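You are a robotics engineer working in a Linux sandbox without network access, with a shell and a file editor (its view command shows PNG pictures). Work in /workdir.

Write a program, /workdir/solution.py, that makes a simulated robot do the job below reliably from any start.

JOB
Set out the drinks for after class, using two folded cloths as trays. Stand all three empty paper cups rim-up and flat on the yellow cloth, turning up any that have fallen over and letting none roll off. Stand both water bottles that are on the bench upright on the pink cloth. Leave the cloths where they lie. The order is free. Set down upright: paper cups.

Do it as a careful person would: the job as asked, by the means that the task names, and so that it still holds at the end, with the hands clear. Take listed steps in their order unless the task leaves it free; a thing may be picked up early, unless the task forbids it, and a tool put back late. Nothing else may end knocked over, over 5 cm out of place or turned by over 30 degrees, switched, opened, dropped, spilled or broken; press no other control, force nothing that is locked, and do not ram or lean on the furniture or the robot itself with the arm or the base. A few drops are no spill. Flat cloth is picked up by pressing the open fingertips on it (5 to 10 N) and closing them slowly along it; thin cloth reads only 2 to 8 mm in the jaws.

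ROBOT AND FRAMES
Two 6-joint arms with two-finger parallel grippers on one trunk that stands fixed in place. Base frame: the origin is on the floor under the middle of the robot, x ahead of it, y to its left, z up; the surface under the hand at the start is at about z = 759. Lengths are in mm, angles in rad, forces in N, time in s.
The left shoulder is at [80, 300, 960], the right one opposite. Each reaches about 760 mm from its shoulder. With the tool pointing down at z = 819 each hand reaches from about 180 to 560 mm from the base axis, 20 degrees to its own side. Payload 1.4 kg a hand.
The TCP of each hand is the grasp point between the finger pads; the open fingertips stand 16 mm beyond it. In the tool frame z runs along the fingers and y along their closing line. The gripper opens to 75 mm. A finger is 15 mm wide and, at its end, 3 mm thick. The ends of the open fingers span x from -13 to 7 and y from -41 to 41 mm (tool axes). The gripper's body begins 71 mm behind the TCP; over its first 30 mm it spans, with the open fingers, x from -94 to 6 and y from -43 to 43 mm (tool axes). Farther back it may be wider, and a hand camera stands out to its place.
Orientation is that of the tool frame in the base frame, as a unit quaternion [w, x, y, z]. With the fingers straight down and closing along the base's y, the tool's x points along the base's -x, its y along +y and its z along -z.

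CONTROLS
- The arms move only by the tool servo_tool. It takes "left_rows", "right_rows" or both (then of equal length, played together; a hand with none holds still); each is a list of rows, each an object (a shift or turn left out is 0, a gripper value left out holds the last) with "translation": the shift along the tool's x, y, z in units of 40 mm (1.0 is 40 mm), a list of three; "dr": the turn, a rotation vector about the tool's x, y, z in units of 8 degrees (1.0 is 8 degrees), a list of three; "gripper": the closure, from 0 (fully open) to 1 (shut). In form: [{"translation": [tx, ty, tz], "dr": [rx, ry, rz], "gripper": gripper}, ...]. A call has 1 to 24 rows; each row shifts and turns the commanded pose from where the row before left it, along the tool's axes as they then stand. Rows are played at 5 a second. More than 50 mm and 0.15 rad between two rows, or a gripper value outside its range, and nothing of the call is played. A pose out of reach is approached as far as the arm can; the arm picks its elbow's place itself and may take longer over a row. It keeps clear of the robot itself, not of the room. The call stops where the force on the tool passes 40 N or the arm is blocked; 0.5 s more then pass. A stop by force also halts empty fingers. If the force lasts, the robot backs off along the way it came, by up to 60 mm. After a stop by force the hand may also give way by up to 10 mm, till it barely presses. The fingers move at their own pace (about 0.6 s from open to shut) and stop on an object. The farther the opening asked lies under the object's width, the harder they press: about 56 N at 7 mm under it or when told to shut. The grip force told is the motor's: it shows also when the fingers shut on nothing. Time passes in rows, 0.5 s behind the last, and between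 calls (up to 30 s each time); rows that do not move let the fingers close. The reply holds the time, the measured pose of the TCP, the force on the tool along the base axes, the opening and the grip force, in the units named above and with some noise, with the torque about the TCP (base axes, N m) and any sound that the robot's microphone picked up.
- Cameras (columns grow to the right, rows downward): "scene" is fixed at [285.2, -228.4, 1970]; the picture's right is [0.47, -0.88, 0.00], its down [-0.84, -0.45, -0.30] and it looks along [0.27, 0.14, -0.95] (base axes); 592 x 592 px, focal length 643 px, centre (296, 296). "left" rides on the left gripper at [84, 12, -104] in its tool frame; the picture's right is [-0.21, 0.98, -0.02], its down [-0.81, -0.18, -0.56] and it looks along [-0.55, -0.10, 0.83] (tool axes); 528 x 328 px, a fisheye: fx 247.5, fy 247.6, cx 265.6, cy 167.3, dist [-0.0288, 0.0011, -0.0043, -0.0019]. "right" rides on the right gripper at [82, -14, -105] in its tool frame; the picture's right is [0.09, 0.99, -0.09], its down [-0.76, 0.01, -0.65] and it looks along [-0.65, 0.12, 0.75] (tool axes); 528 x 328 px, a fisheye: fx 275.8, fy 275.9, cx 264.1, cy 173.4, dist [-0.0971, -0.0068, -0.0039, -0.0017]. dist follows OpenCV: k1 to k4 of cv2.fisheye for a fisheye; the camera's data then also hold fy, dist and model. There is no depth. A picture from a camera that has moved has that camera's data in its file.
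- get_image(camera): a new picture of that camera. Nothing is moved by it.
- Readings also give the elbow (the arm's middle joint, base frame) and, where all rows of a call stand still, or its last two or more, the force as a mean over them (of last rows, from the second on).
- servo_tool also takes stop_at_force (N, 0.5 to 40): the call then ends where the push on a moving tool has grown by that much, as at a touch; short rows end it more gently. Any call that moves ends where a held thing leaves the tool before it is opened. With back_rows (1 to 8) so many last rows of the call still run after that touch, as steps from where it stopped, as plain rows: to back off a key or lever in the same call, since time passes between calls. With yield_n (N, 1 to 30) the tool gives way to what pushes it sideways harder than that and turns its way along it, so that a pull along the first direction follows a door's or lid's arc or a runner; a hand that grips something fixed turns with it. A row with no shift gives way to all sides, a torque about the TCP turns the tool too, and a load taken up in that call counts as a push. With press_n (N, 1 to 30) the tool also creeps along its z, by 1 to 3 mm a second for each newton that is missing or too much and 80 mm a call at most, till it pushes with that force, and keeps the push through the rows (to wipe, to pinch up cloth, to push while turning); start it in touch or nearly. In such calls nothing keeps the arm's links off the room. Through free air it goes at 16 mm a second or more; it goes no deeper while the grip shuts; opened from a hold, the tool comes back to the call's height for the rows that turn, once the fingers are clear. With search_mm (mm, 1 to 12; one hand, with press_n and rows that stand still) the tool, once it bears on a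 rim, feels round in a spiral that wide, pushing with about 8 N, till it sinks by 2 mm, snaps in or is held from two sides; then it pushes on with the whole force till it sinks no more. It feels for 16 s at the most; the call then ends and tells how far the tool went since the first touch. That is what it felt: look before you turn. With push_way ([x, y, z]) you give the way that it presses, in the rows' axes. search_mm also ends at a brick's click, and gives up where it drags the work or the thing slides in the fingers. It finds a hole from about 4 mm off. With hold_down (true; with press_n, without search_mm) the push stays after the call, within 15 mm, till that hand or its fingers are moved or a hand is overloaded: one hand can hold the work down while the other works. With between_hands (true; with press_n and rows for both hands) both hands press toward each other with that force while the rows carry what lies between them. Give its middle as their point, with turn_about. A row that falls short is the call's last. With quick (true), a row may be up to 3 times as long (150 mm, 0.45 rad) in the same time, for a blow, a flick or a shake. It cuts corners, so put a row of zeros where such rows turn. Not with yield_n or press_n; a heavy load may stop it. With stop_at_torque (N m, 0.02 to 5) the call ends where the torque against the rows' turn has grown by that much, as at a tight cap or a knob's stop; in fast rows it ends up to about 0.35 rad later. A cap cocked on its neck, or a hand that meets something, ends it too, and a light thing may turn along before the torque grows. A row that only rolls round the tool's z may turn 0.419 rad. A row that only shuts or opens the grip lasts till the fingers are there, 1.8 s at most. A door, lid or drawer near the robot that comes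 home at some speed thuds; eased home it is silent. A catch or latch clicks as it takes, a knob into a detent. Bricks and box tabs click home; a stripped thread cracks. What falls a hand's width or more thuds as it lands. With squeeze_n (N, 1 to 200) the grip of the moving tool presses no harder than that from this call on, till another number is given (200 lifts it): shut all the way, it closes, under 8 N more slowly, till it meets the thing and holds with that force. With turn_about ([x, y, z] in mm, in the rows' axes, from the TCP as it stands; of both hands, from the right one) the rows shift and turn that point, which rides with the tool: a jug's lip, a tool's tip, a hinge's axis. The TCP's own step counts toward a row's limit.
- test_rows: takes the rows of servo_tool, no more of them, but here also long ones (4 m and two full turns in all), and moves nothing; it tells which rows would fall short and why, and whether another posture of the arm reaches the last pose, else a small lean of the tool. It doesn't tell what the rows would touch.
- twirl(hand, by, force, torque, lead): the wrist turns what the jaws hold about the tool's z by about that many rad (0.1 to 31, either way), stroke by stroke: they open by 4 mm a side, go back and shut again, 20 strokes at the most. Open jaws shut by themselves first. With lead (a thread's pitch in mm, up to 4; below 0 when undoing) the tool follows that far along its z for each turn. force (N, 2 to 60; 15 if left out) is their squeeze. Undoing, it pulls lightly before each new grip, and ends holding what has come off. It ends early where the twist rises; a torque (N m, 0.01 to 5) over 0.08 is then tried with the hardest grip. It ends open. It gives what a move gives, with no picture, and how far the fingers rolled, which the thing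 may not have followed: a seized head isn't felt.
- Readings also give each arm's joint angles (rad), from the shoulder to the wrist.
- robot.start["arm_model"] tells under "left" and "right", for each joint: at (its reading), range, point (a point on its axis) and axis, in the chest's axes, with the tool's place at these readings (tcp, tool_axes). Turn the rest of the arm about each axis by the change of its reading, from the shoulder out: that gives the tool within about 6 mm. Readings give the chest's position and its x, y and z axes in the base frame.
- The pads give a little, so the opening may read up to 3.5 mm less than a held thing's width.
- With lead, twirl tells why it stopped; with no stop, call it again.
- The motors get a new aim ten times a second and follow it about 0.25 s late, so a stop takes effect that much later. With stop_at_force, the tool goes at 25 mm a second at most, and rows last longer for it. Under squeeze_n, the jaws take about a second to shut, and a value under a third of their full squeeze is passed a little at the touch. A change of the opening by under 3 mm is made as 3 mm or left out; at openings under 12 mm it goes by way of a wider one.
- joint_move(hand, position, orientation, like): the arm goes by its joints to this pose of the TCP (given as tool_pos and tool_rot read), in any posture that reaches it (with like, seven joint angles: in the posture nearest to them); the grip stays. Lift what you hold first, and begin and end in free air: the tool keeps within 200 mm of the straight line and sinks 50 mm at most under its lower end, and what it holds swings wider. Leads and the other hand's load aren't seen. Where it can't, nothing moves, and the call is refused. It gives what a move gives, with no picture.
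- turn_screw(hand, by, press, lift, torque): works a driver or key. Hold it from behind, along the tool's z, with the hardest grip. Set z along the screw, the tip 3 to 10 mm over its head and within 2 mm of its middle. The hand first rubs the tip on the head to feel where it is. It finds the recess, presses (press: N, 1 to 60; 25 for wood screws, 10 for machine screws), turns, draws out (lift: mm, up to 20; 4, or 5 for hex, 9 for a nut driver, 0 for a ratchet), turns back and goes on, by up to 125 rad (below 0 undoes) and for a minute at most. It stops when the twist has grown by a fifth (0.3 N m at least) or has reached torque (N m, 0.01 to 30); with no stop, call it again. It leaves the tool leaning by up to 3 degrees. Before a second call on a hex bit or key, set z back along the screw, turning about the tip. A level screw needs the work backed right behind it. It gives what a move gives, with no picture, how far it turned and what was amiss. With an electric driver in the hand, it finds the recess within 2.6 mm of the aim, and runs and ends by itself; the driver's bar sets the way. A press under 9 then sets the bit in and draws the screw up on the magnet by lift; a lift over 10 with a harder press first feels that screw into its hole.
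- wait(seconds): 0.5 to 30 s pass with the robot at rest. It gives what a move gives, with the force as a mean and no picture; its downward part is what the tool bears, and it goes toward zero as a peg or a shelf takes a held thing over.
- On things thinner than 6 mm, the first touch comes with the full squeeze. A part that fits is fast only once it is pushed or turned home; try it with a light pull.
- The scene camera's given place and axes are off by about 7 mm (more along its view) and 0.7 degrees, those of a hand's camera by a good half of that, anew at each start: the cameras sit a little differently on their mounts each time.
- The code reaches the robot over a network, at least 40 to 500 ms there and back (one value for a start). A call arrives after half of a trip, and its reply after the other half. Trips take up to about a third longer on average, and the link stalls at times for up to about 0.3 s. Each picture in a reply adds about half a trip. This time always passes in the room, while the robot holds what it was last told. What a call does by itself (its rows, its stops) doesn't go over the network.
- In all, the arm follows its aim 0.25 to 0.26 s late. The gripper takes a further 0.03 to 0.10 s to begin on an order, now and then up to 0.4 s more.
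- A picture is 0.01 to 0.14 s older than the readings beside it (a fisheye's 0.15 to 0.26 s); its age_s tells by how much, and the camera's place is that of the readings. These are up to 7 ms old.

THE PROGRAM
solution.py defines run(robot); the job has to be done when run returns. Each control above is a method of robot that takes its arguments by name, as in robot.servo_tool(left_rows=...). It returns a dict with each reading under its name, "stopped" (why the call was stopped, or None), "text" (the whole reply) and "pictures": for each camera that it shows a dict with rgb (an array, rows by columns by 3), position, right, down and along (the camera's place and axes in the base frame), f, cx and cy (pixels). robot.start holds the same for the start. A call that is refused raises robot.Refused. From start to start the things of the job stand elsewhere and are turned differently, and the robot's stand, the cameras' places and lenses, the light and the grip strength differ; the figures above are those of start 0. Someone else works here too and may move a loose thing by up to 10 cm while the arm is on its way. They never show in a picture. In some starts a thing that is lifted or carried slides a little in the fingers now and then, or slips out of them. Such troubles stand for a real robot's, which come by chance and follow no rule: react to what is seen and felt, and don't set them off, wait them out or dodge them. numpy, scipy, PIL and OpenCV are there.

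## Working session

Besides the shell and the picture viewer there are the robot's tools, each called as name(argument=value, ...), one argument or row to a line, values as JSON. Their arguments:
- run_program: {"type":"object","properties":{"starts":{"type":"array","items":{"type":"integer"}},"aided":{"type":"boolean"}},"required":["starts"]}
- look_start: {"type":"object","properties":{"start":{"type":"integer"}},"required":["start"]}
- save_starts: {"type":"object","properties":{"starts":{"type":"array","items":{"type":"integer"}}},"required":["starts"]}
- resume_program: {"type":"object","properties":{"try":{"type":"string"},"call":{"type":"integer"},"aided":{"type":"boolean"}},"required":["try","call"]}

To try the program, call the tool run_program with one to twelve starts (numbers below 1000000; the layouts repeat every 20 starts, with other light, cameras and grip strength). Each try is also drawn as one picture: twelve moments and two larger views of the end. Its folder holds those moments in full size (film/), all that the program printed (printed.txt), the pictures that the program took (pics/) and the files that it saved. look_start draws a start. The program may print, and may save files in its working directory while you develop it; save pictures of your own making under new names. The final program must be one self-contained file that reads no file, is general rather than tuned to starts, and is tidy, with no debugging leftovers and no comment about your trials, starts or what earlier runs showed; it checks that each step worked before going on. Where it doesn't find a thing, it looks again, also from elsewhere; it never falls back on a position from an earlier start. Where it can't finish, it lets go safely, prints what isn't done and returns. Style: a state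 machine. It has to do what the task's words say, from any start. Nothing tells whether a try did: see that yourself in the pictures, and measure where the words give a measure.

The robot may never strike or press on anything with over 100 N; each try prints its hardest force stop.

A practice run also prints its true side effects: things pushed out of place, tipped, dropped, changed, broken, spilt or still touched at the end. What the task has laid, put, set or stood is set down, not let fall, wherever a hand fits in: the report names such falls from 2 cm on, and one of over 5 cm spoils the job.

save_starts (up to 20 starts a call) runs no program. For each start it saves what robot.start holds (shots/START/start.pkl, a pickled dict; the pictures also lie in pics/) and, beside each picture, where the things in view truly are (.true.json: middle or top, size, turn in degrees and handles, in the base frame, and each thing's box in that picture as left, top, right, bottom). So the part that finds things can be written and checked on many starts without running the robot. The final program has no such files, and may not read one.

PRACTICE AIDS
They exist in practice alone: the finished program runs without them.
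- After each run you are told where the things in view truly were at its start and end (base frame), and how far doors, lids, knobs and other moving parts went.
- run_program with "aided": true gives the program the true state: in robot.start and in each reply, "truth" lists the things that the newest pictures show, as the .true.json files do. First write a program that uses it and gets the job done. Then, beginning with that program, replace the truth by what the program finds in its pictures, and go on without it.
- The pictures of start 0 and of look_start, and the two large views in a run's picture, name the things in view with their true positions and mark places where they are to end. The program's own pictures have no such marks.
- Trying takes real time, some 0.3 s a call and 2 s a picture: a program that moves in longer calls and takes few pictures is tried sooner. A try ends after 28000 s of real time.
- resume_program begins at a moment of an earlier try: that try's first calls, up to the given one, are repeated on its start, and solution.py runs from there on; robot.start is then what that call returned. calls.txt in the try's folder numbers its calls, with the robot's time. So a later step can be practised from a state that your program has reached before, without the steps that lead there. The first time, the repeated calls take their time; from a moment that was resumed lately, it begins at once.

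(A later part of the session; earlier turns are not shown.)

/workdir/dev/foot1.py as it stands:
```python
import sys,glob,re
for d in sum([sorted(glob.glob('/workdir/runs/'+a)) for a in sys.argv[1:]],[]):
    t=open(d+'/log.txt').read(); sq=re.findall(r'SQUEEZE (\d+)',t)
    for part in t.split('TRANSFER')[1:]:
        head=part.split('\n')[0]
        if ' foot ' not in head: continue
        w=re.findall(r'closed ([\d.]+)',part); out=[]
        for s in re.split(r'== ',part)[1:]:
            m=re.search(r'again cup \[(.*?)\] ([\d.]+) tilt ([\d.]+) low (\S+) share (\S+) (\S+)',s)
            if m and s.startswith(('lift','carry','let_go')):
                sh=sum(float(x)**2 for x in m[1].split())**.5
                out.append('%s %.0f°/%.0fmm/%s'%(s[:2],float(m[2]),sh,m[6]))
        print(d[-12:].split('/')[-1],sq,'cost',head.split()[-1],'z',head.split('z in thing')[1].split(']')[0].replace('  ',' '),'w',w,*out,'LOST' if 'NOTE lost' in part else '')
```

```bash
cd /workdir && cp final_024.py solution.py && python3 dev/foot1.py '026*' | head -80
```

```text
6_start10002 ['14', '14', '14', '14', '14', '14'] cost 0.5 z  [0.93 0.  0.37 w ['53.2'] li 3°/5mm/0.55 ca 4°/2mm/0.52 le 1°/7mm/0.86 
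6_start10002 ['14', '14', '14', '14', '14', '14'] cost 0.5 z  [0.85 0.  0.53 w ['53.9'] li 2°/5mm/0.61 ca 2°/5mm/0.58 le 3°/4mm/0.86 
6_start13009 ['45', '45', '45', '45'] cost 2.4 z  [-0.93 0.  -0.37 w ['36.0'] li 1°/13mm/0.47 LOST
6_start22003 ['45', '45', '45'] cost 0.5 z  [0.74 0.  0.67 w ['40.4'] li 3°/14mm/0.46 ca 4°/9mm/0.35 le 7°/8mm/0.12 
26_start2416 ['14', '14', '14', '14'] cost 0.5 z  [0.85 0.  0.53 w ['54.1'] li 6°/5mm/0.45 ca 1°/4mm/0.42 le 2°/11mm/0.66 
026_start305 ['20', '20', '20', '20', '20', '20'] cost 0.5 z  [0.74 0.  0.67 w ['47.6'] li 5°/6mm/0.71 ca 1°/6mm/0.45 le 9°/27mm/0.23 
026_start418 ['20', '20', '20'] cost 2.4 z  [0.74 0.  0.67 w ['49.9'] li 3°/7mm/0.65 LOST
026_start418 ['20', '20', '20'] cost 0.9 z  [0.93 0.  0.37 w ['51.9'] li 0°/7mm/0.48 ca 17°/13mm/0.57 le 1°/6mm/0.73 
26_start4412 ['14', '14', '14', '14', '14', '14', '14'] cost 0.5 z  [0.74 0.  0.67 w ['51.7'] li 2°/7mm/0.7 ca 2°/6mm/0.61 le 2°/8mm/0.8 
26_start4412 ['14', '14', '14', '14', '14', '14', '14'] cost 0.5 z  [0.85 0.  0.53 w ['51.1'] li 8°/5mm/0.5 ca 13°/8mm/0.55 le 2°/5mm/0.66 
26_start9405 ['14', '14', '14', '14', '14', '14'] cost 0.5 z  [0.74 0.  0.67 w ['51.7'] li 1°/2mm/0.56 ca 1°/2mm/0.47 le 2°/6mm/0.85 
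```

```bash
cd /workdir && ls runs | tail -12; grep -n -A25 "Traceback" runs/026_start13009/log.txt | head -80
```

```text
025_start26010
025_start27014
025_start28015
025_start29019
026_start10002
026_start13009
026_start22003
026_start2416
026_start305
026_start418
026_start4412
026_start9405
770:[1737] Traceback (most recent call last):
771-  File "solution.py", line 1869, in run
772-    state = state()
773-  File "solution.py", line 1897, in survey
774-    self.eyes.locate(view)
775-    ~~~~~~~~~~~~~~~~^^^^^^
776-  File "solution.py", line 1822, in locate
777-    self.bench.locate(view)
778-    ~~~~~~~~~~~~~~~~~^^^^^^
779-  File "solution.py", line 772, in locate
780-    twist -= np.linalg.solve(doubt @ J.T @ J + np.eye(6),
781-             ~~~~~~~~~~~~~~~^^^^^^^^^^^^^^^^^^^^^^^^^^^^^
782-                             doubt @ J.T @ (miss * weight[:, None]).ravel() + twist)
783-                             ^^^^^^^^^^^^^^^^^^^^^^^^^^^^^^^^^^^^^^^^^^^^^^^^^^^^^^^
785-    r = gufunc(a, b, signature=signature)
787-    raise LinAlgError("Singular matrix")
788-numpy.linalg.LinAlgError: Singular matrix
789-
790-[1737] == recover
791-[1743] == retire
792-[1743]    way 5 102.71 85.13 85.13
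793-[1745] == survey
794-[1867]    locate left 112 0.23 [ 0.2   0.24 -0.23] [ 0.01  0.06 -0.06]
795:[1867] Traceback (most recent call last):
796-  File "solution.py", line 1869, in run
797-    state = state()
798-  File "solution.py", line 1897, in survey
799-    self.eyes.locate(view)
800-    ~~~~~~~~~~~~~~~~^^^^^^
801-  File "solution.py", line 1822, in locate
802-    self.bench.locate(view)
803-    ~~~~~~~~~~~~~~~~~^^^^^^
804-  File "solution.py", line 772, in locate
805-    twist -= np.linalg.solve(doubt @ J.T @ J + np.eye(6),
806-             ~~~~~~~~~~~~~~~^^^^^^^^^^^^^^^^^^^^^^^^^^^^^
807-                             doubt @ J.T @ (miss * weight[:, None]).ravel() + twist)
808-                             ^^^^^^^^^^^^^^^^^^^^^^^^^^^^^^^^^^^^^^^^^^^^^^^^^^^^^^^
810-    r = gufunc(a, b, signature=signature)
812-    raise LinAlgError("Singular matrix")
813-numpy.linalg.LinAlgError: Singular matrix
814-
815-[1867] == recover
816-[1871] == retire
817-[1871]    way 4 87.76 85.13 85.13
818-[1873] == survey
819-[1994]    locate left 111 0.2 [-0.04 -0.07  0.27] [ 0.02  0.01 -0.  ]
820-[1994]    locate left 113 0.16 [0.9  0.13 0.1 ] [-0.02  0.14 -0.03]
--
828:[1994] Traceback (most recent call last):
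829-  File "solution.py", line 1869, in run
830-    state = state()
831-  File "solution.py", line 1897, in survey
832-    self.eyes.locate(view)
833-    ~~~~~~~~~~~~~~~~^^^^^^
834-  File "solution.py", line 1822, in locate
835-    self.bench.locate(view)
836-    ~~~~~~~~~~~~~~~~~^^^^^^
837-  File "solution.py", line 772, in locate
838-    twist -= np.linalg.solve(doubt @ J.T @ J + np.eye(6),
839-             ~~~~~~~~~~~~~~~^^^^^^^^^^^^^^^^^^^^^^^^^^^^^
840-                             doubt @ J.T @ (miss * weight[:, None]).ravel() + twist)
841-                             ^^^^^^^^^^^^^^^^^^^^^^^^^^^^^^^^^^^^^^^^^^^^^^^^^^^^^^^
843-    r = gufunc(a, b, signature=signature)
845-    raise LinAlgError("Singular matrix")
846-numpy.linalg.LinAlgError: Singular matrix
847-
848-[1994] == recover
849-[1999] == retire
850-[1999]    way 4 95.26 85.13 85.13
851-[2001] == survey
852-[2123]    locate left 111 0.97 [-2.93  6.48 -2.06] [-0.28 -0.94 -0.4 ]
853-[2123]    locate left 112 1.48 [  8.88 -17.01  -0.26] [1.1  2.09 0.14]
--
858:[2123] Traceback (most recent call last):
```

```bash
cd /workdir && grep -n "def locate" -A48 src/40_bench.py; sed -n 810,900p runs/026_start13009/log.txt | grep -v "^  " ; grep -n "def foot_grips" -A50 src/70_plan.py
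```

```text
136:    def locate(self, view):
137-        """Place a new picture on the map, and learn from it about the arm. True if it fits."""
138-        model = self.models.get(view.camera)
139-        if model:
140-            stance = view.stances[view.camera]
141-            view.p, view.R = model.camera(stance, view.mount)
142-            slopes = model.camera_slopes(stance, view.mount)
143-            model.doubt[:6, :6] += np.diag((0.05 * DEG / model.SPREAD[:6]) ** 2)
144-            doubt = slopes @ model.doubt @ slopes.T + np.diag(self.JITTER ** 2)
145-        else:
146-            doubt = np.diag([10.0] * 3 + [DEG] * 3) ** 2
147-        view.hide_robot(self.models)
148-        expected, twist = (view.p, view.R), np.zeros(6)
149-        for reach in (16 if model else 36, 4):
150-            found = self.match(self.from_above(view), (self.speckles, self.known), reach, 120)
151-            if not found:
152-                view.p, view.R = expected
153-                return False
154-            uv = view.project(found[0])
155-            for scale in np.geomspace(reach, 0.7, 6):
156-                at, A = self.footprints(view, uv)
157-                miss = at - found[1][:, :2]
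158-                weight = 1 / (1 + (norm(miss) / scale) ** 2) / 0.5
159-                J = (A * weight[:, None, None]).reshape(-1, 6)
160-                twist -= np.linalg.solve(doubt @ J.T @ J + np.eye(6),
161-                                         doubt @ J.T @ (miss * weight[:, None]).ravel() + twist)
162-                view.p, view.R = expected
163-                view.move(twist)
164-        log('   locate', view.camera, len(uv), np.median(norm(miss)), twist[:3], twist[3:] / DEG)  #DEV
165-        if np.median(norm(miss)) > 1.2:
166-            view.p, view.R = expected
167-            return False
168-        if model:
169-            cross = model.doubt @ slopes.T
170-            model.state = model.state + cross @ np.linalg.solve(doubt, twist)
171-            model.doubt -= cross @ np.linalg.solve(doubt + np.linalg.inv(J.T @ J), cross.T)
172-        return True
173-
174-    def draw(self, views):
175-        total, squares, count = np.zeros((3, *self.SHAPE), np.float32)
176-        for view in views:
177-            speckles, valid = self.from_above(view)
178-            total += speckles
179-            squares += speckles ** 2
180-            count += valid
181-        self.speckles, self.known = total / np.maximum(count, 1), (count > 1).astype(np.uint8)
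182-        shared, own = (cv2.blur(sums, (21, 21)) for sums in (total ** 2 - squares,
183-                                                             squares * np.maximum(count - 1, 1)))
184-        agreed = (shared > 0.45 * own + 1e-6).astype(np.uint8)
numpy.linalg.LinAlgError: Singular matrix

[1867] == recover
[1871] == retire
[1871]    way 4 87.76 85.13 85.13
[1873] == survey
[1994]    locate left 111 0.2 [-0.04 -0.07  0.27] [ 0.02  0.01 -0.  ]
[1994]    locate left 113 0.16 [0.9  0.13 0.1 ] [-0.02  0.14 -0.03]
[1994]    locate left 109 4.09 [  1.07 -11.74  -0.07] [ 1.   -0.01  0.57]
[1994]    locate left 113 0.9 [1.99 2.88 1.88] [-0.15  0.13 -0.21]
[1994]    locate left 112 0.47 [3.63 0.34 1.23] [ 0.15  0.33 -0.29]
[1994]    locate left 105 0.75 [0.26 1.89 0.97] [ 0.18  0.05 -0.4 ]
[1994]    locate left 104 1.58 [5.06 3.74 2.64] [-0.36 -0.   -0.33]
[1994]    locate left 24 16.11 [-3.51 -0.82  7.55] [ 0.01 -1.58 -0.41]
[1994]    locate left 110 1.77 [-33.42  -0.56  -6.31] [-0.08 -4.5  -0.23]
[1994] Traceback (most recent call last):
numpy.linalg.LinAlgError: Singular matrix

[1994] == recover
[1999] == retire
[1999]    way 4 95.26 85.13 85.13
[2001] == survey
[2123]    locate left 111 0.97 [-2.93  6.48 -2.06] [-0.28 -0.94 -0.4 ]
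[2123]    locate left 112 1.48 [  8.88 -17.01  -0.26] [1.1  2.09 0.14]
[2123]    locate left 56 1.67 [38.76  8.32 21.84] [-0.88  5.66 -1.34]
[2123]    locate left 36 1.69 [-3.1   4.43 -8.52] [-1.2   0.33 -0.75]
[2123]    locate left 91 1.52 [-19.42   1.44 -15.71] [-0.83 -0.88  0.4 ]
[2123]    locate left 42 19.75 [-32.63  -7.65  21.83] [ 0.68 -1.13  0.78]
[2123] Traceback (most recent call last):
numpy.linalg.LinAlgError: Singular matrix

[2123] == recover
[2128] == retire
[2128]    way 4 97.32 85.13 85.13
[2129] == survey
[2250] Traceback (most recent call last):
numpy.linalg.LinAlgError: Singular matrix
42:def foot_grips(cup):
43-    """Grips across the foot of a fallen cup. The last ones, for a far cup, barely span it."""
44-    grips, leans = [], np.outer([70, 90, 110, 55, 40, 20, 80, 100, 30], [1, -1]).ravel() * DEG
45-    for (depth, cost), lean in itertools.product(((9, 0.5), (1, 1.2), (-6, 2.4), (-11, 4)), leans):
46-        R = turn(1, lean - SLANT)
47-        tip = ([depth * np.sin(lean), 0, 7 + depth * np.cos(lean)] if depth > 5
48-               else [depth * np.sign(lean), 0, 11])
49-        grips.append(Grip("foot", tip - R @ FINGERTIP, R, -45 * R @ POINTING,
50-                          JAW_MAX, 2 * cup.radii[0], JAW_MAX, 1.6, 8, np.pi, cost))
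51-    return grips
52-
53-
54-def cap_grips(bottle):
55-    """Grips of the cap of a bottle that stands."""
56-    grips = []
57-    for lean in (-15, 0, 15, 30, 45, 60, 72, 82, 92):
58-        R = turn(1, np.pi - lean * DEG)
59-        grips.append(Grip("cap", 0.965 * bottle.height * UP + R @ [8, 0, 2], R,
60-                          45 * unit(0.6 * UP - R[:, 2]), 56, 2 * bottle.size[1], 56, 2.5, 200, 0.5,
61-                          0.5 * abs((lean - 20) / 50) ** 3))
62-    return grips
63-
64-
65-def body_grips(bottle):
66-    """Grips round a fallen bottle."""
67-    grips = []
68-    for lean in (50, 65, 80, 100, -80, -100, 115, 130, 150, 30, -30, -50, -65, -115, -130, -150):
69-        R = turn(1, np.pi - lean * DEG)
70-        grips.append(Grip("body", 0.5 * bottle.height * UP + R @ [6, 0, -2], R, -60 * R @ POINTING,
71-                          JAW_MAX, 2 * bottle.radii[0], JAW_MAX, 2.0, 25, np.pi, 1.0))
72-    return grips
73-
74-
75-# For each kind of thing: its usual grips, and the spare ones for when it has fallen.
76-GRIPS = {Cup: (rim_grips, foot_grips), Bottle: (cap_grips, body_grips)}
77-
78-
79-def tool_pose(thing, frame, grip):
80-    """The tool's pose in a grip, `frame` being the thing's axes."""
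81-    return thing.foot + frame @ grip.p, frame @ grip.R
82-
83-
84-def raised(hand, p, R):
85-    """The TCP's place after a lift; a stretched arm has to come back a little for it."""
86-    back = unit((arm_root(hand) - p) * [1, 1, 0])
87-    elbow = ik(hand, p + LIFT * UP, R)[..., 2:3]
88-    return p + LIFT * UP + back * np.interp(elbow, [0.25, 0.7], [12, 0])
89-
90-
91-def crowding(gap):
92-    return np.where(gap < 0, np.inf, 0.6 * np.exp(-np.maximum(gap, 0) / 9))
```

```bash
cd /workdir && cat src/80_job.py
```

```text
# ----------------------------------------------------------------- the job

# Postures of the left arm: at rest, with the bench in sight, and on a round of looking.
REST = [0.6, -0.05, 1.48, 1.25, -0.64, 0.85]
ROUND = np.array([[-0.03, 0.16, 1.33, 1.45, 0.03, 0.0], [0.51, 0.25, 1.45, 1.45, -0.74, -0.9],
                  [0.44, 0.03, 1.75, 1.08, -0.72, -1.9], [0.29, 0.82, 0.64, 1.37, -0.8, -1.9],
                  [-0.16, 0.62, 0.99, 0.92, -0.54, -1.9], [-0.28, 0.32, 1.43, 1.1, -0.71, -1.9],
                  [-0.59, 0.39, 1.03, 1.45, 0.07, 0.0], [-0.8, 0.58, 0.97, 1.45, 0.7, 1.0],
                  [-0.42, 0.55, 1.11, 0.85, 0.51, 1.9], [0.21, 0.58, 0.77, 1.45, -0.11, 1.5]])
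BENCH_ABOUT = 759.0
STILL, NEAR = (2.0, 0.02), (10.0, 0.15)      # how far a thing found again may shift and tilt


class Eyes:
    """Takes pictures, and places them on the map of the bench."""

    def __init__(self, robot, arms):
        self.robot, self.arms = robot, arms
        self.first = [View(hand, robot.start["pictures"][hand], self.stances()) for hand in HANDS]
        self.models = {view.camera: ArmModel(view.camera, view.mount) for view in self.first}
        self.bench = Bench(self.models, BENCH_ABOUT)
        self.greys, self.scene = {}, None

    def stances(self):
        return {hand: arm.stance() for hand, arm in self.arms.items()}

    def shoot(self, *cameras):
        reply = self.robot.wait(seconds=0.5)
        for arm in self.arms.values():
            arm.read(reply)
        return [View(name, self.robot.get_image(camera=name)["pictures"][name], self.stances())
                for name in cameras]

    def calibrate(self, views):
        """Make the map. True if most of the pictures fit together."""
        share = self.bench.calibrate([view for view in views if view.camera in HANDS])
        log('calibrated', share, self.bench.z)  #DEV
        for view in views:
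            if view.camera not in HANDS:
                self.locate(view)
        for camera in {view.camera for view in views}:
            greys = [view.bench_colour(self.bench.z) for view in views if view.camera == camera]
            self.greys[camera] = np.median([grey for grey in greys if grey is not None]
                                           or [[60, 62, 68]], axis=0)
        return share > 0.7

    def locate(self, view):
        if view.camera in HANDS:
            self.bench.locate(view)
        elif self.scene:
            view.p, view.R = self.scene
        elif self.bench.locate(view):
            self.scene = view.p, view.R
        view.hide_robot(self.models)

    def sorted_out(self, views):
        """The views whose place is known, with their colours named."""
        views = [view for view in views if view.camera in HANDS or self.scene]
        for view in views:
            view.classify(self.greys[view.camera], self.bench.z)
        return views

    def look(self, hand):
        """A picture from each camera, the one on this hand last."""
        views = self.shoot("scene", OTHER[hand], hand)
        for view in views:
            self.locate(view)
        return self.sorted_out(views)


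class Job:
    """The state machine. Each state is a method that returns the next one."""

    MOST_TRANSFERS, MOST_SURVEYS, MOST_STOPS, MOST_APPROACHES = 30, 20, 14, 5

    def __init__(self, robot):
        self.robot = robot
        self.arms = {hand: Arm(robot, hand) for hand in HANDS}
        self.arm = self.arms["left"]
        self.eyes = Eyes(robot, self.arms)
        self.room, self.things, self.sizes = None, [], {}
        self.doubts = []             # where something isn't as it was at the last survey
        self.fresh = False           # nothing was touched since the last survey
        self.wary = True             # a doubt may break off the transfer; never twice in a row
        self.transfer = None
        self.engaged = False         # the fingers are round the thing
        self.held = None             # the thing in the hand, in the tool's axes
        self.transfers = self.surveys = self.stops = self.failures = self.approaches = 0

    def run(self):
        state = self.rise
        while state:
            log('==', state.__name__)  #DEV
            watch(self, state)  #DEV
            try:
                state = state()
            except (Stopped, self.robot.Refused, ValueError, cv2.error) as reason:
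                print(f"The step '{state.__name__}' broke off:", reason)
                if not isinstance(reason, Stopped): log(__import__('traceback').format_exc())  #DEV
                self.stops += 1
                state = self.recover if self.stops <= self.MOST_STOPS + 3 else self.report

    # States

    def rise(self):
        """Take both hands up and out of the way."""
        for hand, arm in self.arms.items():
            p, R = fk(hand, arm.q)
            arm.follow([ik(hand, p + [-15, 0, 100], R), mirrored(hand, REST)])
            arm.anchor()
        return self.survey

    def survey(self):
        """Look at the bench from all round and find everything; if need be, from elsewhere too."""
        self.surveys += 1
        if self.surveys > self.MOST_SURVEYS:
            return self.report
        views = self.eyes.first if self.surveys == 1 else []
        for aside in (0.0, 0.16):
            new = self.go_round(ROUND + [aside, -0.3 * aside, 0, 0, 0, 0])
            views = views + new
            if self.room:
                for view in new:
                    self.eyes.locate(view)
            elif not self.eyes.calibrate(views):
                continue
            if self.take_stock(self.eyes.sorted_out(views)):
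                break
        self.fresh, self.wary, self.doubts = True, not self.doubts, []
        return self.plan if self.room else self.report

    def plan(self):
        """Choose the next thing to move, where to and how."""
        self.transfer = None
        if self.transfers < self.MOST_TRANSFERS and self.stops < self.MOST_STOPS:
            self.transfer = next_transfer(self.room, self.things, self.failures)
        if not self.transfer:
            return self.report if self.fresh else self.survey
        self.transfers += 1
        self.arm, self.approaches = self.arms[self.transfer.pick.hand], 0
        log('TRANSFER', self.transfer.thing.NAME, self.arm.hand, self.transfer.pick.grip.name, self.transfer.thing.middle, self.transfer.thing.axis, '->', self.transfer.goal.middle, self.transfer.goal.axis, 'z in thing', self.transfer.pick.grip.R[:, 2], self.transfer.pick.grip.cost)  #DEV
        return self.reach

    def reach(self):
        """Bring the open hand in front of the thing, seeing on the way that it is still there."""
        thing, _, (hand, grip, frame), _ = self.transfer
        p, R = tool_pose(thing, frame, grip)
        course = self.course(grip.opening)
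        way, free = course.way(self.joints(), ik(hand, p + frame @ grip.out, R))
        if not free:
            self.failures += 1
            return self.plan
        self.fresh = False
        near, index = np.argmax(course.gaps(way, only=thing) < 115), self.things.index(thing)
        for part in np.split(way, [near] if near > 3 else []):
            self.travel(course, part)
            views = self.eyes.look(hand)
            self.check_room(views)
            if self.doubts:
                return self.retire
        seen = self.find_again(self.things[index], views, untouched=True)
        if not seen or norm(seen.middle - thing.middle) > 12 or seen.axis @ thing.axis < 0.98:
            return self.lose(thing, self.retire)
        self.things[index] = seen
        pick = Hold(hand, grip, swing(thing.axis, seen.axis) @ frame)
        self.transfer = self.transfer._replace(thing=seen, pick=pick)
        return self.grasp

    def grasp(self):
        """Move in, close the fingers and feel that they hold something."""
        thing, _, (_, grip, frame), _ = self.transfer
        p, R = tool_pose(thing, frame, grip)
        self.engaged = True
        self.glide(p + 0.6 * frame @ grip.out, R, R / [4, grip.leeway, 5])
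        self.glide(p, R, R / [3.5, grip.leeway, 3.5])
        snap(self, 'in')  #DEV
        self.arm.jaws(0, grip.squeeze)
        log('closed', self.arm.width, self.tool()[0] - p)  #DEV
        snap(self, 'closed')  #DEV
        if not self.holding():
            return self.lose(thing, self.let_go)
        self.things.remove(thing)
        self.held = self.in_hand(thing)
        return self.lift

    def lift(self):
        """Raise the thing a little, taking up its weight, and see that it came along."""
        p, R = self.tool()
        top = raised(self.arm.hand, p, R)
        for share in (0.5, 0.7, 0.85) if self.held.HEAVY else ():
            self.arm.load += 1.0 - share
            self.glide(p + share * (top - p), R, learning=False)
            self.arm.weigh()
            log('   load', self.arm.load)  #DEV
        self.glide(top, R, np.eye(3) / 8)
        return self.carry if self.check_hold() else self.let_go

    def carry(self):
        """Take the thing to just above its place or, failing that, above another free place."""
        self.approaches += 1
        course = self.course(self.arm.width)
        for goal, place in self.places() if self.approaches <= self.MOST_APPROACHES else ():
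            p, R = tool_pose(goal, place.frame, place.grip)
            way, free = course.way(self.joints(), ik(place.hand, raised(place.hand, p, R), R))
            if free:
                break
        else:
            return self.put_down
        if goal is not self.transfer.goal: log('NOTE other place', goal.middle, goal.axis)  #DEV
        self.failures += goal is not self.transfer.goal
        self.transfer, before = self.transfer._replace(goal=goal, place=place), self.held
        self.travel(course, way)
        if not self.check_hold():
            return self.let_go
        slid = angle_between(self.held.axis, before.axis) > (2 + self.approaches) * DEG
        return self.carry if slid or self.in_doubt(goal) else self.set_down

    def set_down(self):
        """Lower the thing until it stands."""
        _, goal, _, (_, grip, frame) = self.transfer
        R = frame @ grip.R
        R = swing(R @ self.held.axis, goal.axis) @ R
        p = goal.foot - R @ self.held.foot
        self.glide(p + 11 * UP, R, np.eye(3) / [2, 2, 4])
        self.glide(p, R, np.eye(3) / [3, 3, 4], learning=False)
        log('down', self.held.carried(*self.tool()).foot - goal.foot)  #DEV
        if self.held.HEAVY:
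            self.arm.unload()
            log('unloaded', self.held.carried(*self.tool()).foot - goal.foot)  #DEV
        snap(self, 'down')  #DEV
        return self.let_go

    def put_down(self):
        """With nowhere to take it, lower the thing onto whatever is under it."""
        p, R = self.tool()
        shell = self.held.carried(p, R).shell(8, 24)
        self.failures += 1
        for drop in range(0, 400, 2):
            points = shell - drop * UP
            gaps = [points[:, 2] - self.room.ground(points), self.room.clutter.distance(points)]
            if np.min(gaps + [thing.distance(points) for thing in self.things]) < 2:
                break
        with contextlib.suppress(Stopped):
            self.glide(p - drop * UP, R, learning=False)
        return self.let_go

    def let_go(self):
        """Open the fingers, draw them off the thing and see how it stands."""
        grip = self.transfer.pick.grip
        p, R = self.tool()
        thing = self.held.carried(p, R) if self.held else None
        self.held, self.arm.load = None, 0.0
        if thing:
            self.things.append(thing)
        self.arm.ease()
        self.arm.jaws(grip.release)
        self.engaged = False
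        snap(self, 'open')  #DEV
        self.glide(p + R @ grip.R.T @ grip.out, R)
        if not thing:
            return self.retire
        seen = self.find_again(thing, self.eyes.look(self.arm.hand))
        if not seen:
            return self.lose(thing, self.retire)
        self.things[-1] = seen
        return self.withdraw

    def withdraw(self):
        """Go back to rest, and see whether everything is as it should be."""
        self.go_to_rest()
        self.wary = True
        self.check_room(self.eyes.look(self.arm.hand))
        thing, goal = self.things[-1], self.transfer.goal
        cloth = self.room.cloths[thing.CLOTH]
        amiss = stands_on(goal, cloth) and not stands_on(thing, cloth)
        return self.survey if self.doubts or amiss else self.plan

    def retire(self):
        """Go back to rest after a surprise."""
        self.go_to_rest()
        return self.survey

    def recover(self):
        """After a stopped move: go on with what is still held, else start afresh."""
        self.failures += 1
        if self.held and self.stops >= self.MOST_STOPS:
            return self.put_down
        if self.held and self.check_hold():
            return self.carry
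        if self.engaged:
            return self.let_go
        if not self.room:
            return self.survey
        course = self.course(self.arm.width)
        self.travel(course, course.sidestep(self.joints()))
        return self.retire

    def report(self):
        """Say what is done and what isn't."""
        for kind, name in ((Cup, "yellow"), (Bottle, "pink")):
            done = sum(type(thing) is kind and stands_on(thing, self.room.cloths[kind.CLOTH])
                       for thing in self.things)
            print("Done:" if done == kind.COUNT else "NOT done:",
                  f"{done} of {kind.COUNT} {kind.NAME}s stand on the {name} cloth.")
        for hand, arm in self.arms.items():
            if norm(arm.q - mirrored(hand, REST)) > 0.3:
                print(f"NOT done: the {hand} hand isn't back at rest.")
        final(self)  #DEV

    # Seeing

    def go_round(self, postures):
        views = self.eyes.shoot("scene")
        for hand, arm in self.arms.items():
            self.arm = arm
            for q in mirrored(hand, [*postures, REST]):
                arm.follow([(arm.q + q) / 2 - [0, 0.08, 0, 0, 0, 0], q], opening=JAW_MAX)
                views += self.eyes.shoot(hand)
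        return views

    def take_stock(self, views):
        """Find the cloths, the things and the clutter. True if nothing is missing."""
        bench = self.eyes.bench
        cloths = {colour: self.room.cloths[colour].followed(views) if self.room
                  else Cloth.find(colour, views, bench.z) for colour in (YELLOW, PINK)}
        if not all(cloths.values()):
            return False
        room = Room(self.eyes.models, bench.z, cloths)
        again = [self.find_again(thing, views, sure=True) for thing in self.things]
        self.things = [seen for seen in again if seen]
        for kind in (Bottle, Cup):
            found = find_bodies(kind(UP, UP, self.sizes.get(kind, kind.SIZE)), views,
                                room.ground, self.things, kind not in self.sizes)
            if found:
                self.sizes[kind] = np.median([thing.size for thing in found], axis=0)
            self.things += found
        room.clutter = Clutter(views, bench, cloths.values(), self.things)
        self.room = room
        stock(self, views)  #DEV
        return len(self.things) == Cup.COUNT + Bottle.COUNT

    def others(self, thing):
        """What may hide a thing on the bench."""
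        held = [self.held.carried(*self.tool())] if self.held and thing in self.things else []
        return [other for other in self.things if other is not thing] + held

    def find_again(self, thing, views, guesses=None, untouched=False, sure=False):
        """The thing as the views show it near where it was, or near one of the guesses; or None."""
        others, ground = self.others(thing), self.room.under(thing) if untouched else None
        seen, share = (thing.fitted(views, others, ground, slack=STILL, reaches=(4, 3.5))
                       if untouched else thing.fitted(views, others, slack=NEAR))
        first = share  #DEV
        if share < 0.72:
            guesses = guesses or [thing, *(thing.carried(12 * way, np.eye(3)) for way in ring(6))]
            rough, _ = max((guess.fitted(views, others, ground, slack=NEAR) for guess in guesses),
                           key=lambda fit: fit[1] - 0.1 * angle_between(fit[0].axis, thing.axis))
            better = rough.fitted(views, others, ground, slack=NEAR, reaches=(6, 3.5))
            if better[1] > share + 0.06 + 0.1 * angle_between(rough.axis, thing.axis):
                seen, share = better
        likeness = max(seen.likeness(views)[0][0], 0)
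        log('   again', thing.NAME, seen.middle - thing.middle, angle_between(seen.axis, thing.axis) / DEG, 'tilt', seen.tilt / DEG, 'low', seen.lowest() - self.room.z, 'share', first, share, 'like', likeness)  #DEV
        keep(self, thing, seen, views)  #DEV
        if sure:
            return seen if share * likeness > 0.3 else None
        return seen if share > 0.3 and share + likeness > 0.55 else None

    def check_room(self, views):
        """Follow things that have rolled a little, and note a doubt for any other change."""
        if not self.wary:
            return
        for k, thing in enumerate(self.things):
            if not thing.in_sight(views, self.others(thing)):
                continue
            seen = self.find_again(thing, views, untouched=True)
            if not seen or norm(seen.middle - thing.middle) > 24:
                self.doubts.append(Vicinity(thing.middle, thing.highest()))
                log('NOTE doubt', thing.NAME, thing.middle)  #DEV
            elif norm(seen.middle - thing.middle) > 6 and not 3 * DEG < seen.tilt < 0.5:
                self.things[k] = seen
                log('NOTE shifted', thing.NAME, thing.middle, seen.middle - thing.middle)  #DEV
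        self.doubts += [Vicinity(cloth.middle, cloth.z) for cloth in self.room.cloths.values()
                        if cloth.followed(views) is not cloth]

    def in_doubt(self, place):
        return any(norm(place.middle[:2] - doubt.middle) < 200 for doubt in self.doubts)

    def lose(self, thing, state):
        """Note that a thing isn't where it was thought to be, and go on to this state."""
        self.failures += 1
        self.doubts.append(Vicinity(thing.middle, thing.highest()))
        return state

    def holding(self):
        return self.arm.width > 0.35 * self.transfer.pick.grip.width

    def check_hold(self):
        """See how the thing sits in the hand. False if it is gone."""
        views = self.eyes.look(self.arm.hand)
        p, R = self.tool()
        thing = self.held.carried(p, R)
        if not self.holding():
            log('NOTE lost', self.arm.width)  #DEV
            keep(self, thing, thing, views)  #DEV
            ground = self.room.ground(thing.middle[None])[0]
            self.held = None
            self.things.append(thing.resting(thing.middle[:2], thing.axis, ground))
            return self.lose(self.things[-1], False)
        slid = [self.held.carried(p - sunk * UP, R @ turn(1, step * (6 + abs(step) / 2) * DEG))
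                for sunk in (0, 7) for step in range(-9, 10)]
        seen = self.find_again(thing, views, slid)
        if seen and not (self.droops() and seen.axis @ thing.axis > 0.75):
            self.held = self.in_hand(seen)
        self.check_room(views)
        return True

    def droops(self):
        """A cup held by its foot hinges in the fingers, and levels again as it is laid down."""
        return self.transfer.pick.grip.name == "foot"

    # Moving

    def joints(self):
        arm = self.arm
        return arm.q + self.eyes.models[arm.hand].joint_errors(arm.q, arm.load, arm.play)

    def tool(self):
        return fk(self.arm.hand, self.joints())

    def in_hand(self, thing):
        p, R = self.tool()
        return thing.carried(-R.T @ p, R.T)

    def places(self):
        """The goal and then other places where the held thing can be left, each with its hold."""
        grip, frame = self.transfer.pick.grip, frame_along(self.held.axis)
        grip = grip._replace(p=-frame.T @ self.held.foot, R=frame.T, opening=grip.release,
                             out=frame.T @ grip.R.T @ grip.out, tilt=np.pi)
        key, here = HANDS.index(self.arm.hand), self.held.carried(*self.tool())
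        for axes, count in (((), 0), ([UP], 9), ([*here.lying_axes(12), -UP], 4)):
            spots = stop_places(self.room, self.things, here, axes, count) if count else []
            for goal in sorted(spots or [self.transfer.goal],
                               key=lambda spot: norm(spot.middle - here.middle)):
                site = Site(goal, [grip], self.room, vacant=goal is not self.transfer.goal)
                if not self.in_doubt(goal) and site.best_by_grip(self.things)[key] < np.inf:
                    yield goal, site.hold(key, self.things)

    def course(self, width):
        return Course(self.room, self.arm.hand, self.things + self.doubts, width, self.held,
                      50.0 if self.held and self.droops() else 0.0, self.failures)

    def travel(self, course, way):
        """Go along a way of true joint angles, the slower the nearer it comes to things."""
        arm, model = self.arm, self.eyes.models[self.arm.hand]
        arm.follow(model.readings(way, arm.load), np.clip(8 + 0.7 * course.gaps(way), 8, 36),
                   None if self.held else course.width)

    def glide(self, p, R, gauge=np.zeros((3, 3)), learning=True):
        """Go slowly and straight to a true pose of the tool, until the miss @ gauge is under 1."""
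        arm, model = self.arm, self.eyes.models[self.arm.hand]
        start, turned = self.tool()
        shares = np.linspace(0, 1, 5)[1:, None]
        true = ik(arm.hand, start + shares * (p - start),
                  rot_exp(shares * rot_log(R @ turned.T)) @ turned)
        arm.follow(model.readings(true, arm.load), 9.0, learning=learning)
        e0 = [self.tool()[0] - p]  #DEV
        for _ in range(4):
            if norm((self.tool()[0] - p) @ gauge) < 1:
                break
            arm.nudge(model.readings(true[-1], arm.load, arm.play))
            e0.append(self.tool()[0] - p)  #DEV
        log('   glide', *np.round(e0, 1), 'rot', (rot_log(self.tool()[1] @ R.T) / DEG).round(1), 'q', arm.q)  #DEV

    def go_to_rest(self):
        rest, course = mirrored(self.arm.hand, REST), self.course(self.arm.width)
        errors = self.eyes.models[self.arm.hand].joint_errors(rest)
        self.travel(course, course.way(self.joints(), rest + errors)[0])
        self.arm.anchor()


def run(robot):
    Job(robot).run()
```

```bash
cd /workdir && grep -n "def footprints" -A22 src/40_bench.py; grep -n "def match" -A45 src/40_bench.py; grep -E "==|NOTE|broke|TRANSFER" runs/026_start13009/log.txt | sed -n 1,110p | cut -c1-170; ls runs/026_start13009 runs/026_start13009/pics | head -30
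```

```text
59:    def footprints(self, view, uv):
60-        """Where pixels lie on the bench, and how that changes as the camera shifts and turns."""
61-        at = view.on_level(uv, self.z)
62-        ray = at - view.p
63-        slide = np.eye(3)[:2] - (ray[:, :2] / ray[:, 2:])[:, :, None] * UP
64-        return at[:, :2], np.concatenate([slide, np.cross(ray[:, None], slide)], -1)
65-
66-    def calibrate(self, views):
67-        """Find the arms' errors and the bench's height from overlapping pictures."""
68-        jitter, guess = np.zeros((len(views), 6)), self.z
69-        self.place(views, jitter)
70-        for reach, partners, most in ((36, 4, 90), (12, 5, 60), (3, 9, 60)):
71-            ties = self.ties(views, reach, partners, most)
72-            misses = self.adjust(views, ties, jitter, guess, reach * self.CELL / 3)
73-            log('bundle', reach, len(ties), np.percentile(misses, [50, 90, 100]), self.z)  #DEV
74-        tied = {k for tie, miss in zip(ties, misses) if miss < 1.0 for k in tie[:2]}
75-        self.draw([views[k] for k in sorted(tied)])
76-        self.jit = jitter  #DEV
77-        return len(tied) / len(views)
78-
79-    def ties(self, views, reach, partners, most):
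80-        """Pairs of pictures, with the pixels at which both show the same speckles."""
81-        for view in views:
34:    def match(self, first, second, reach, most=70):
35-        """Places of patches on one map, and where they are found on another."""
36-        (a, a_valid), (b, b_valid), w = first, second, self.PATCH
37-        step = np.s_[w + reach:-w - reach - 1:16]
38-        both = cv2.blur((a_valid & b_valid) * np.uint8(255), (2 * w, 2 * w))[step, step]
39-        spots = np.argwhere(both > 190) * 16 + w + reach
40-        found = []
41-        for y, x in spots[np.random.RandomState(0).permutation(len(spots))[:most]]:
42-            patch = a[y - w:y + w + 1, x - w:x + w + 1]
43-            if patch.std() < 0.012:
44-                continue
45-            m = w + reach
46-            fit = cv2.matchTemplate(b[y - m:y + m + 1, x - m:x + m + 1], patch,
47-                                    cv2.TM_CCOEFF_NORMED)
48-            _, best, _, (i, j) = cv2.minMaxLoc(fit)
49-            if best > 0.45 and 0 < i < 2 * reach and 0 < j < 2 * reach:
50-                found.append([x, y, x + i - reach + vertex(*fit[j, i - 1:i + 2]),
51-                              y + j - reach + vertex(*fit[j - 1:j + 2, i])])
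52-        found = np.reshape(found, (-1, 2, 2)) * self.CELL + self.CORNER
53-        if len(found) >= 8 and reach > 4:
54-            _, agree = cv2.findHomography(found[:, 0], found[:, 1], cv2.RANSAC, 2.5)
55-            found = found[agree[:, 0] > 0]
56-        found = np.concatenate([found, np.full((len(found), 2, 1), self.z)], -1)
57-        return (found[:, 0], found[:, 1]) if len(found) >= 8 else None
58-
59-    def footprints(self, view, uv):
60-        """Where pixels lie on the bench, and how that changes as the camera shifts and turns."""
61-        at = view.on_level(uv, self.z)
62-        ray = at - view.p
63-        slide = np.eye(3)[:2] - (ray[:, :2] / ray[:, 2:])[:, :, None] * UP
64-        return at[:, :2], np.concatenate([slide, np.cross(ray[:, None], slide)], -1)
65-
66-    def calibrate(self, views):
67-        """Find the arms' errors and the bench's height from overlapping pictures."""
68-        jitter, guess = np.zeros((len(views), 6)), self.z
69-        self.place(views, jitter)
70-        for reach, partners, most in ((36, 4, 90), (12, 5, 60), (3, 9, 60)):
71-            ties = self.ties(views, reach, partners, most)
72-            misses = self.adjust(views, ties, jitter, guess, reach * self.CELL / 3)
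73-            log('bundle', reach, len(ties), np.percentile(misses, [50, 90, 100]), self.z)  #DEV
74-        tied = {k for tie, miss in zip(ties, misses) if miss < 1.0 for k in tie[:2]}
75-        self.draw([views[k] for k in sorted(tied)])
76-        self.jit = jitter  #DEV
77-        return len(tied) / len(views)
78-
79-    def ties(self, views, reach, partners, most):
[0] == rise
[9] == survey
[130] == plan
[130] TRANSFER cup left rim [565.73 344.35 791.08] [-0.89  0.45  0.13] -> [302.28 389.16 820.93] [0. 0. 1.] z in thing [-0.11  0.37 -0.92] 0.0
[130] == reach
[172] == grasp
[183] == lift
[186] == carry
[195] == carry
[201] == set_down
[210] == let_go
[216] == withdraw
[224] == plan
[224] TRANSFER cup left rim [672.17 119.72 809.53] [-0.01 -0.    1.  ] -> [367.49 474.83 820.52] [0. 0. 1.] z in thing [-0.08 -0.79 -0.61] 0.11
[224] == reach
[249] == grasp
[260] == lift
[262] == carry
[271] == set_down
[279] == let_go
[286] == withdraw
[293] == plan
[293] TRANSFER bottle right cap [669.49 -20.64 860.24] [-0. -0.  1.] -> [387.98  47.41 872.12] [0. 0. 1.] z in thing [ 0.87  0.   -0.5 ] 0.26
[293] == reach
[316] == grasp
[328] == lift
[337] == carry
[344] == set_down
[355] == let_go
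[362] == withdraw
[370] == plan
[370] TRANSFER cup right foot [ 742.34 -114.1   791.49] [ 0.12 -0.98  0.13] -> [530.   -45.   791.96] [0.   0.99 0.12] z in thing [-0.93  0.   -0.37] 2.4
[370] == reach
[393] == grasp
[406] == lift
[408] == carry
[421] == recover
[421] NOTE lost 0.0
[421] == let_go
[432] == retire
[436] == survey
[558] == plan
[558] TRANSFER cup left rim [567.24  -2.   789.23] [-0.2   0.97  0.11] -> [405.   377.9  820.93] [0. 0. 1.] z in thing [-0.09  0.6  -0.79] 0.12
[558] == reach
[581] == grasp
[597] == let_go
[604] == retire
[613] == survey
[734] == plan
[734] TRANSFER cup left rim [583.05   1.58 774.82] [-0.32  0.94  0.12] -> [404.99 377.94 820.93] [0. 0. 1.] z in thing [-0.12  0.14 -0.98] 0.26
[734] == reach
[754] == retire
[765] == survey
[886] == plan
[886] TRANSFER cup left rim [584.12   1.06 773.03] [-0.34  0.94  0.07] -> [404.99 378.   820.93] [0. 0. 1.] z in thing [-0.11  0.34 -0.93] 0.31
[886] == reach
[906] == retire
[916] == survey
[1037] == plan
[1037] TRANSFER cup left rim [584.15   1.12 772.96] [-0.34  0.94  0.07] -> [405.   377.96 820.93] [0. 0. 1.] z in thing [-0.11  0.37 -0.92] 0.32
[1037] == reach
[1058] == retire
[1071] == survey
[1192] == plan
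[1192] TRANSFER bottle left cap [650.41 307.98 860.39] [-0. -0.  1.] -> [394.   135.34 872.22] [0. 0. 1.] z in thing [ 0.71  0.   -0.71] 1.67
[1192] == reach
[1211] == grasp
[1223] == lift
[1230] == carry
[1236] == set_down
[1247] == let_go
[1253] == withdraw
[1260] NOTE shifted cup [584.11   1.06 773.  ] [ 1.84 -0.51 16.65]
[1260] == plan
[1260] TRANSFER cup left rim [585.95   0.55 789.65] [-0.35  0.92  0.16] -> [405.   377.93 820.93] [0. 0. 1.] z in thing [-0.11 -0.37 -0.92] 0.22
[1260] == reach
[1276] == grasp
[1289] == let_go
[1296] == retire
[1306] == survey
[1428] == plan
[1428] TRANSFER cup left rim [583.94   1.94 774.62] [-0.34  0.93  0.11] -> [405.   377.93 820.93] [0. 0. 1.] z in thing [-0.11  0.37 -0.92] 0.13
[1428] == reach
[1447] == retire
[1464] == survey
[1585] == plan
[1585] TRANSFER cup left rim [584.12   1.12 773.02] [-0.34  0.94  0.07] -> [405.   377.9  820.93] [0. 0. 1.] z in thing [-0.12 -0.12 -0.99] 0.04
[1585] == reach
[1605] == retire
[1616] == survey
[1737] == recover
[1743] == retire
[1745] == survey
[1867] == recover
[1871] == retire
[1873] == survey
[1994] == recover
[1999] == retire
[2001] == survey
[2123] == recover
[2128] == retire
[2129] == survey
[2250] == recover
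[2255] == retire
[2256] == survey
[2378] == recover
[2383] == retire
[2385] == survey
[2506] == recover
[2510] == retire
runs/026_start13009:
calls.txt
film
film.png
job.pkl.gz
log.txt
look01_reach.jpg
look02_reach.jpg
look03_lift.jpg
look04_carry.jpg
look05_carry.jpg
look06_let_go.jpg
look07_withdraw.jpg
look08_reach.jpg
look09_reach.jpg
look10_lift.jpg
look11_carry.jpg
look12_let_go.jpg
look13_withdraw.jpg
look14_reach.jpg
look15_reach.jpg
look16_lift.jpg
look17_carry.jpg
look18_let_go.jpg
look19_withdraw.jpg
look20_reach.jpg
look21_reach.jpg
look22_lift.jpg
look23_recover.jpg
look24_reach.jpg
```

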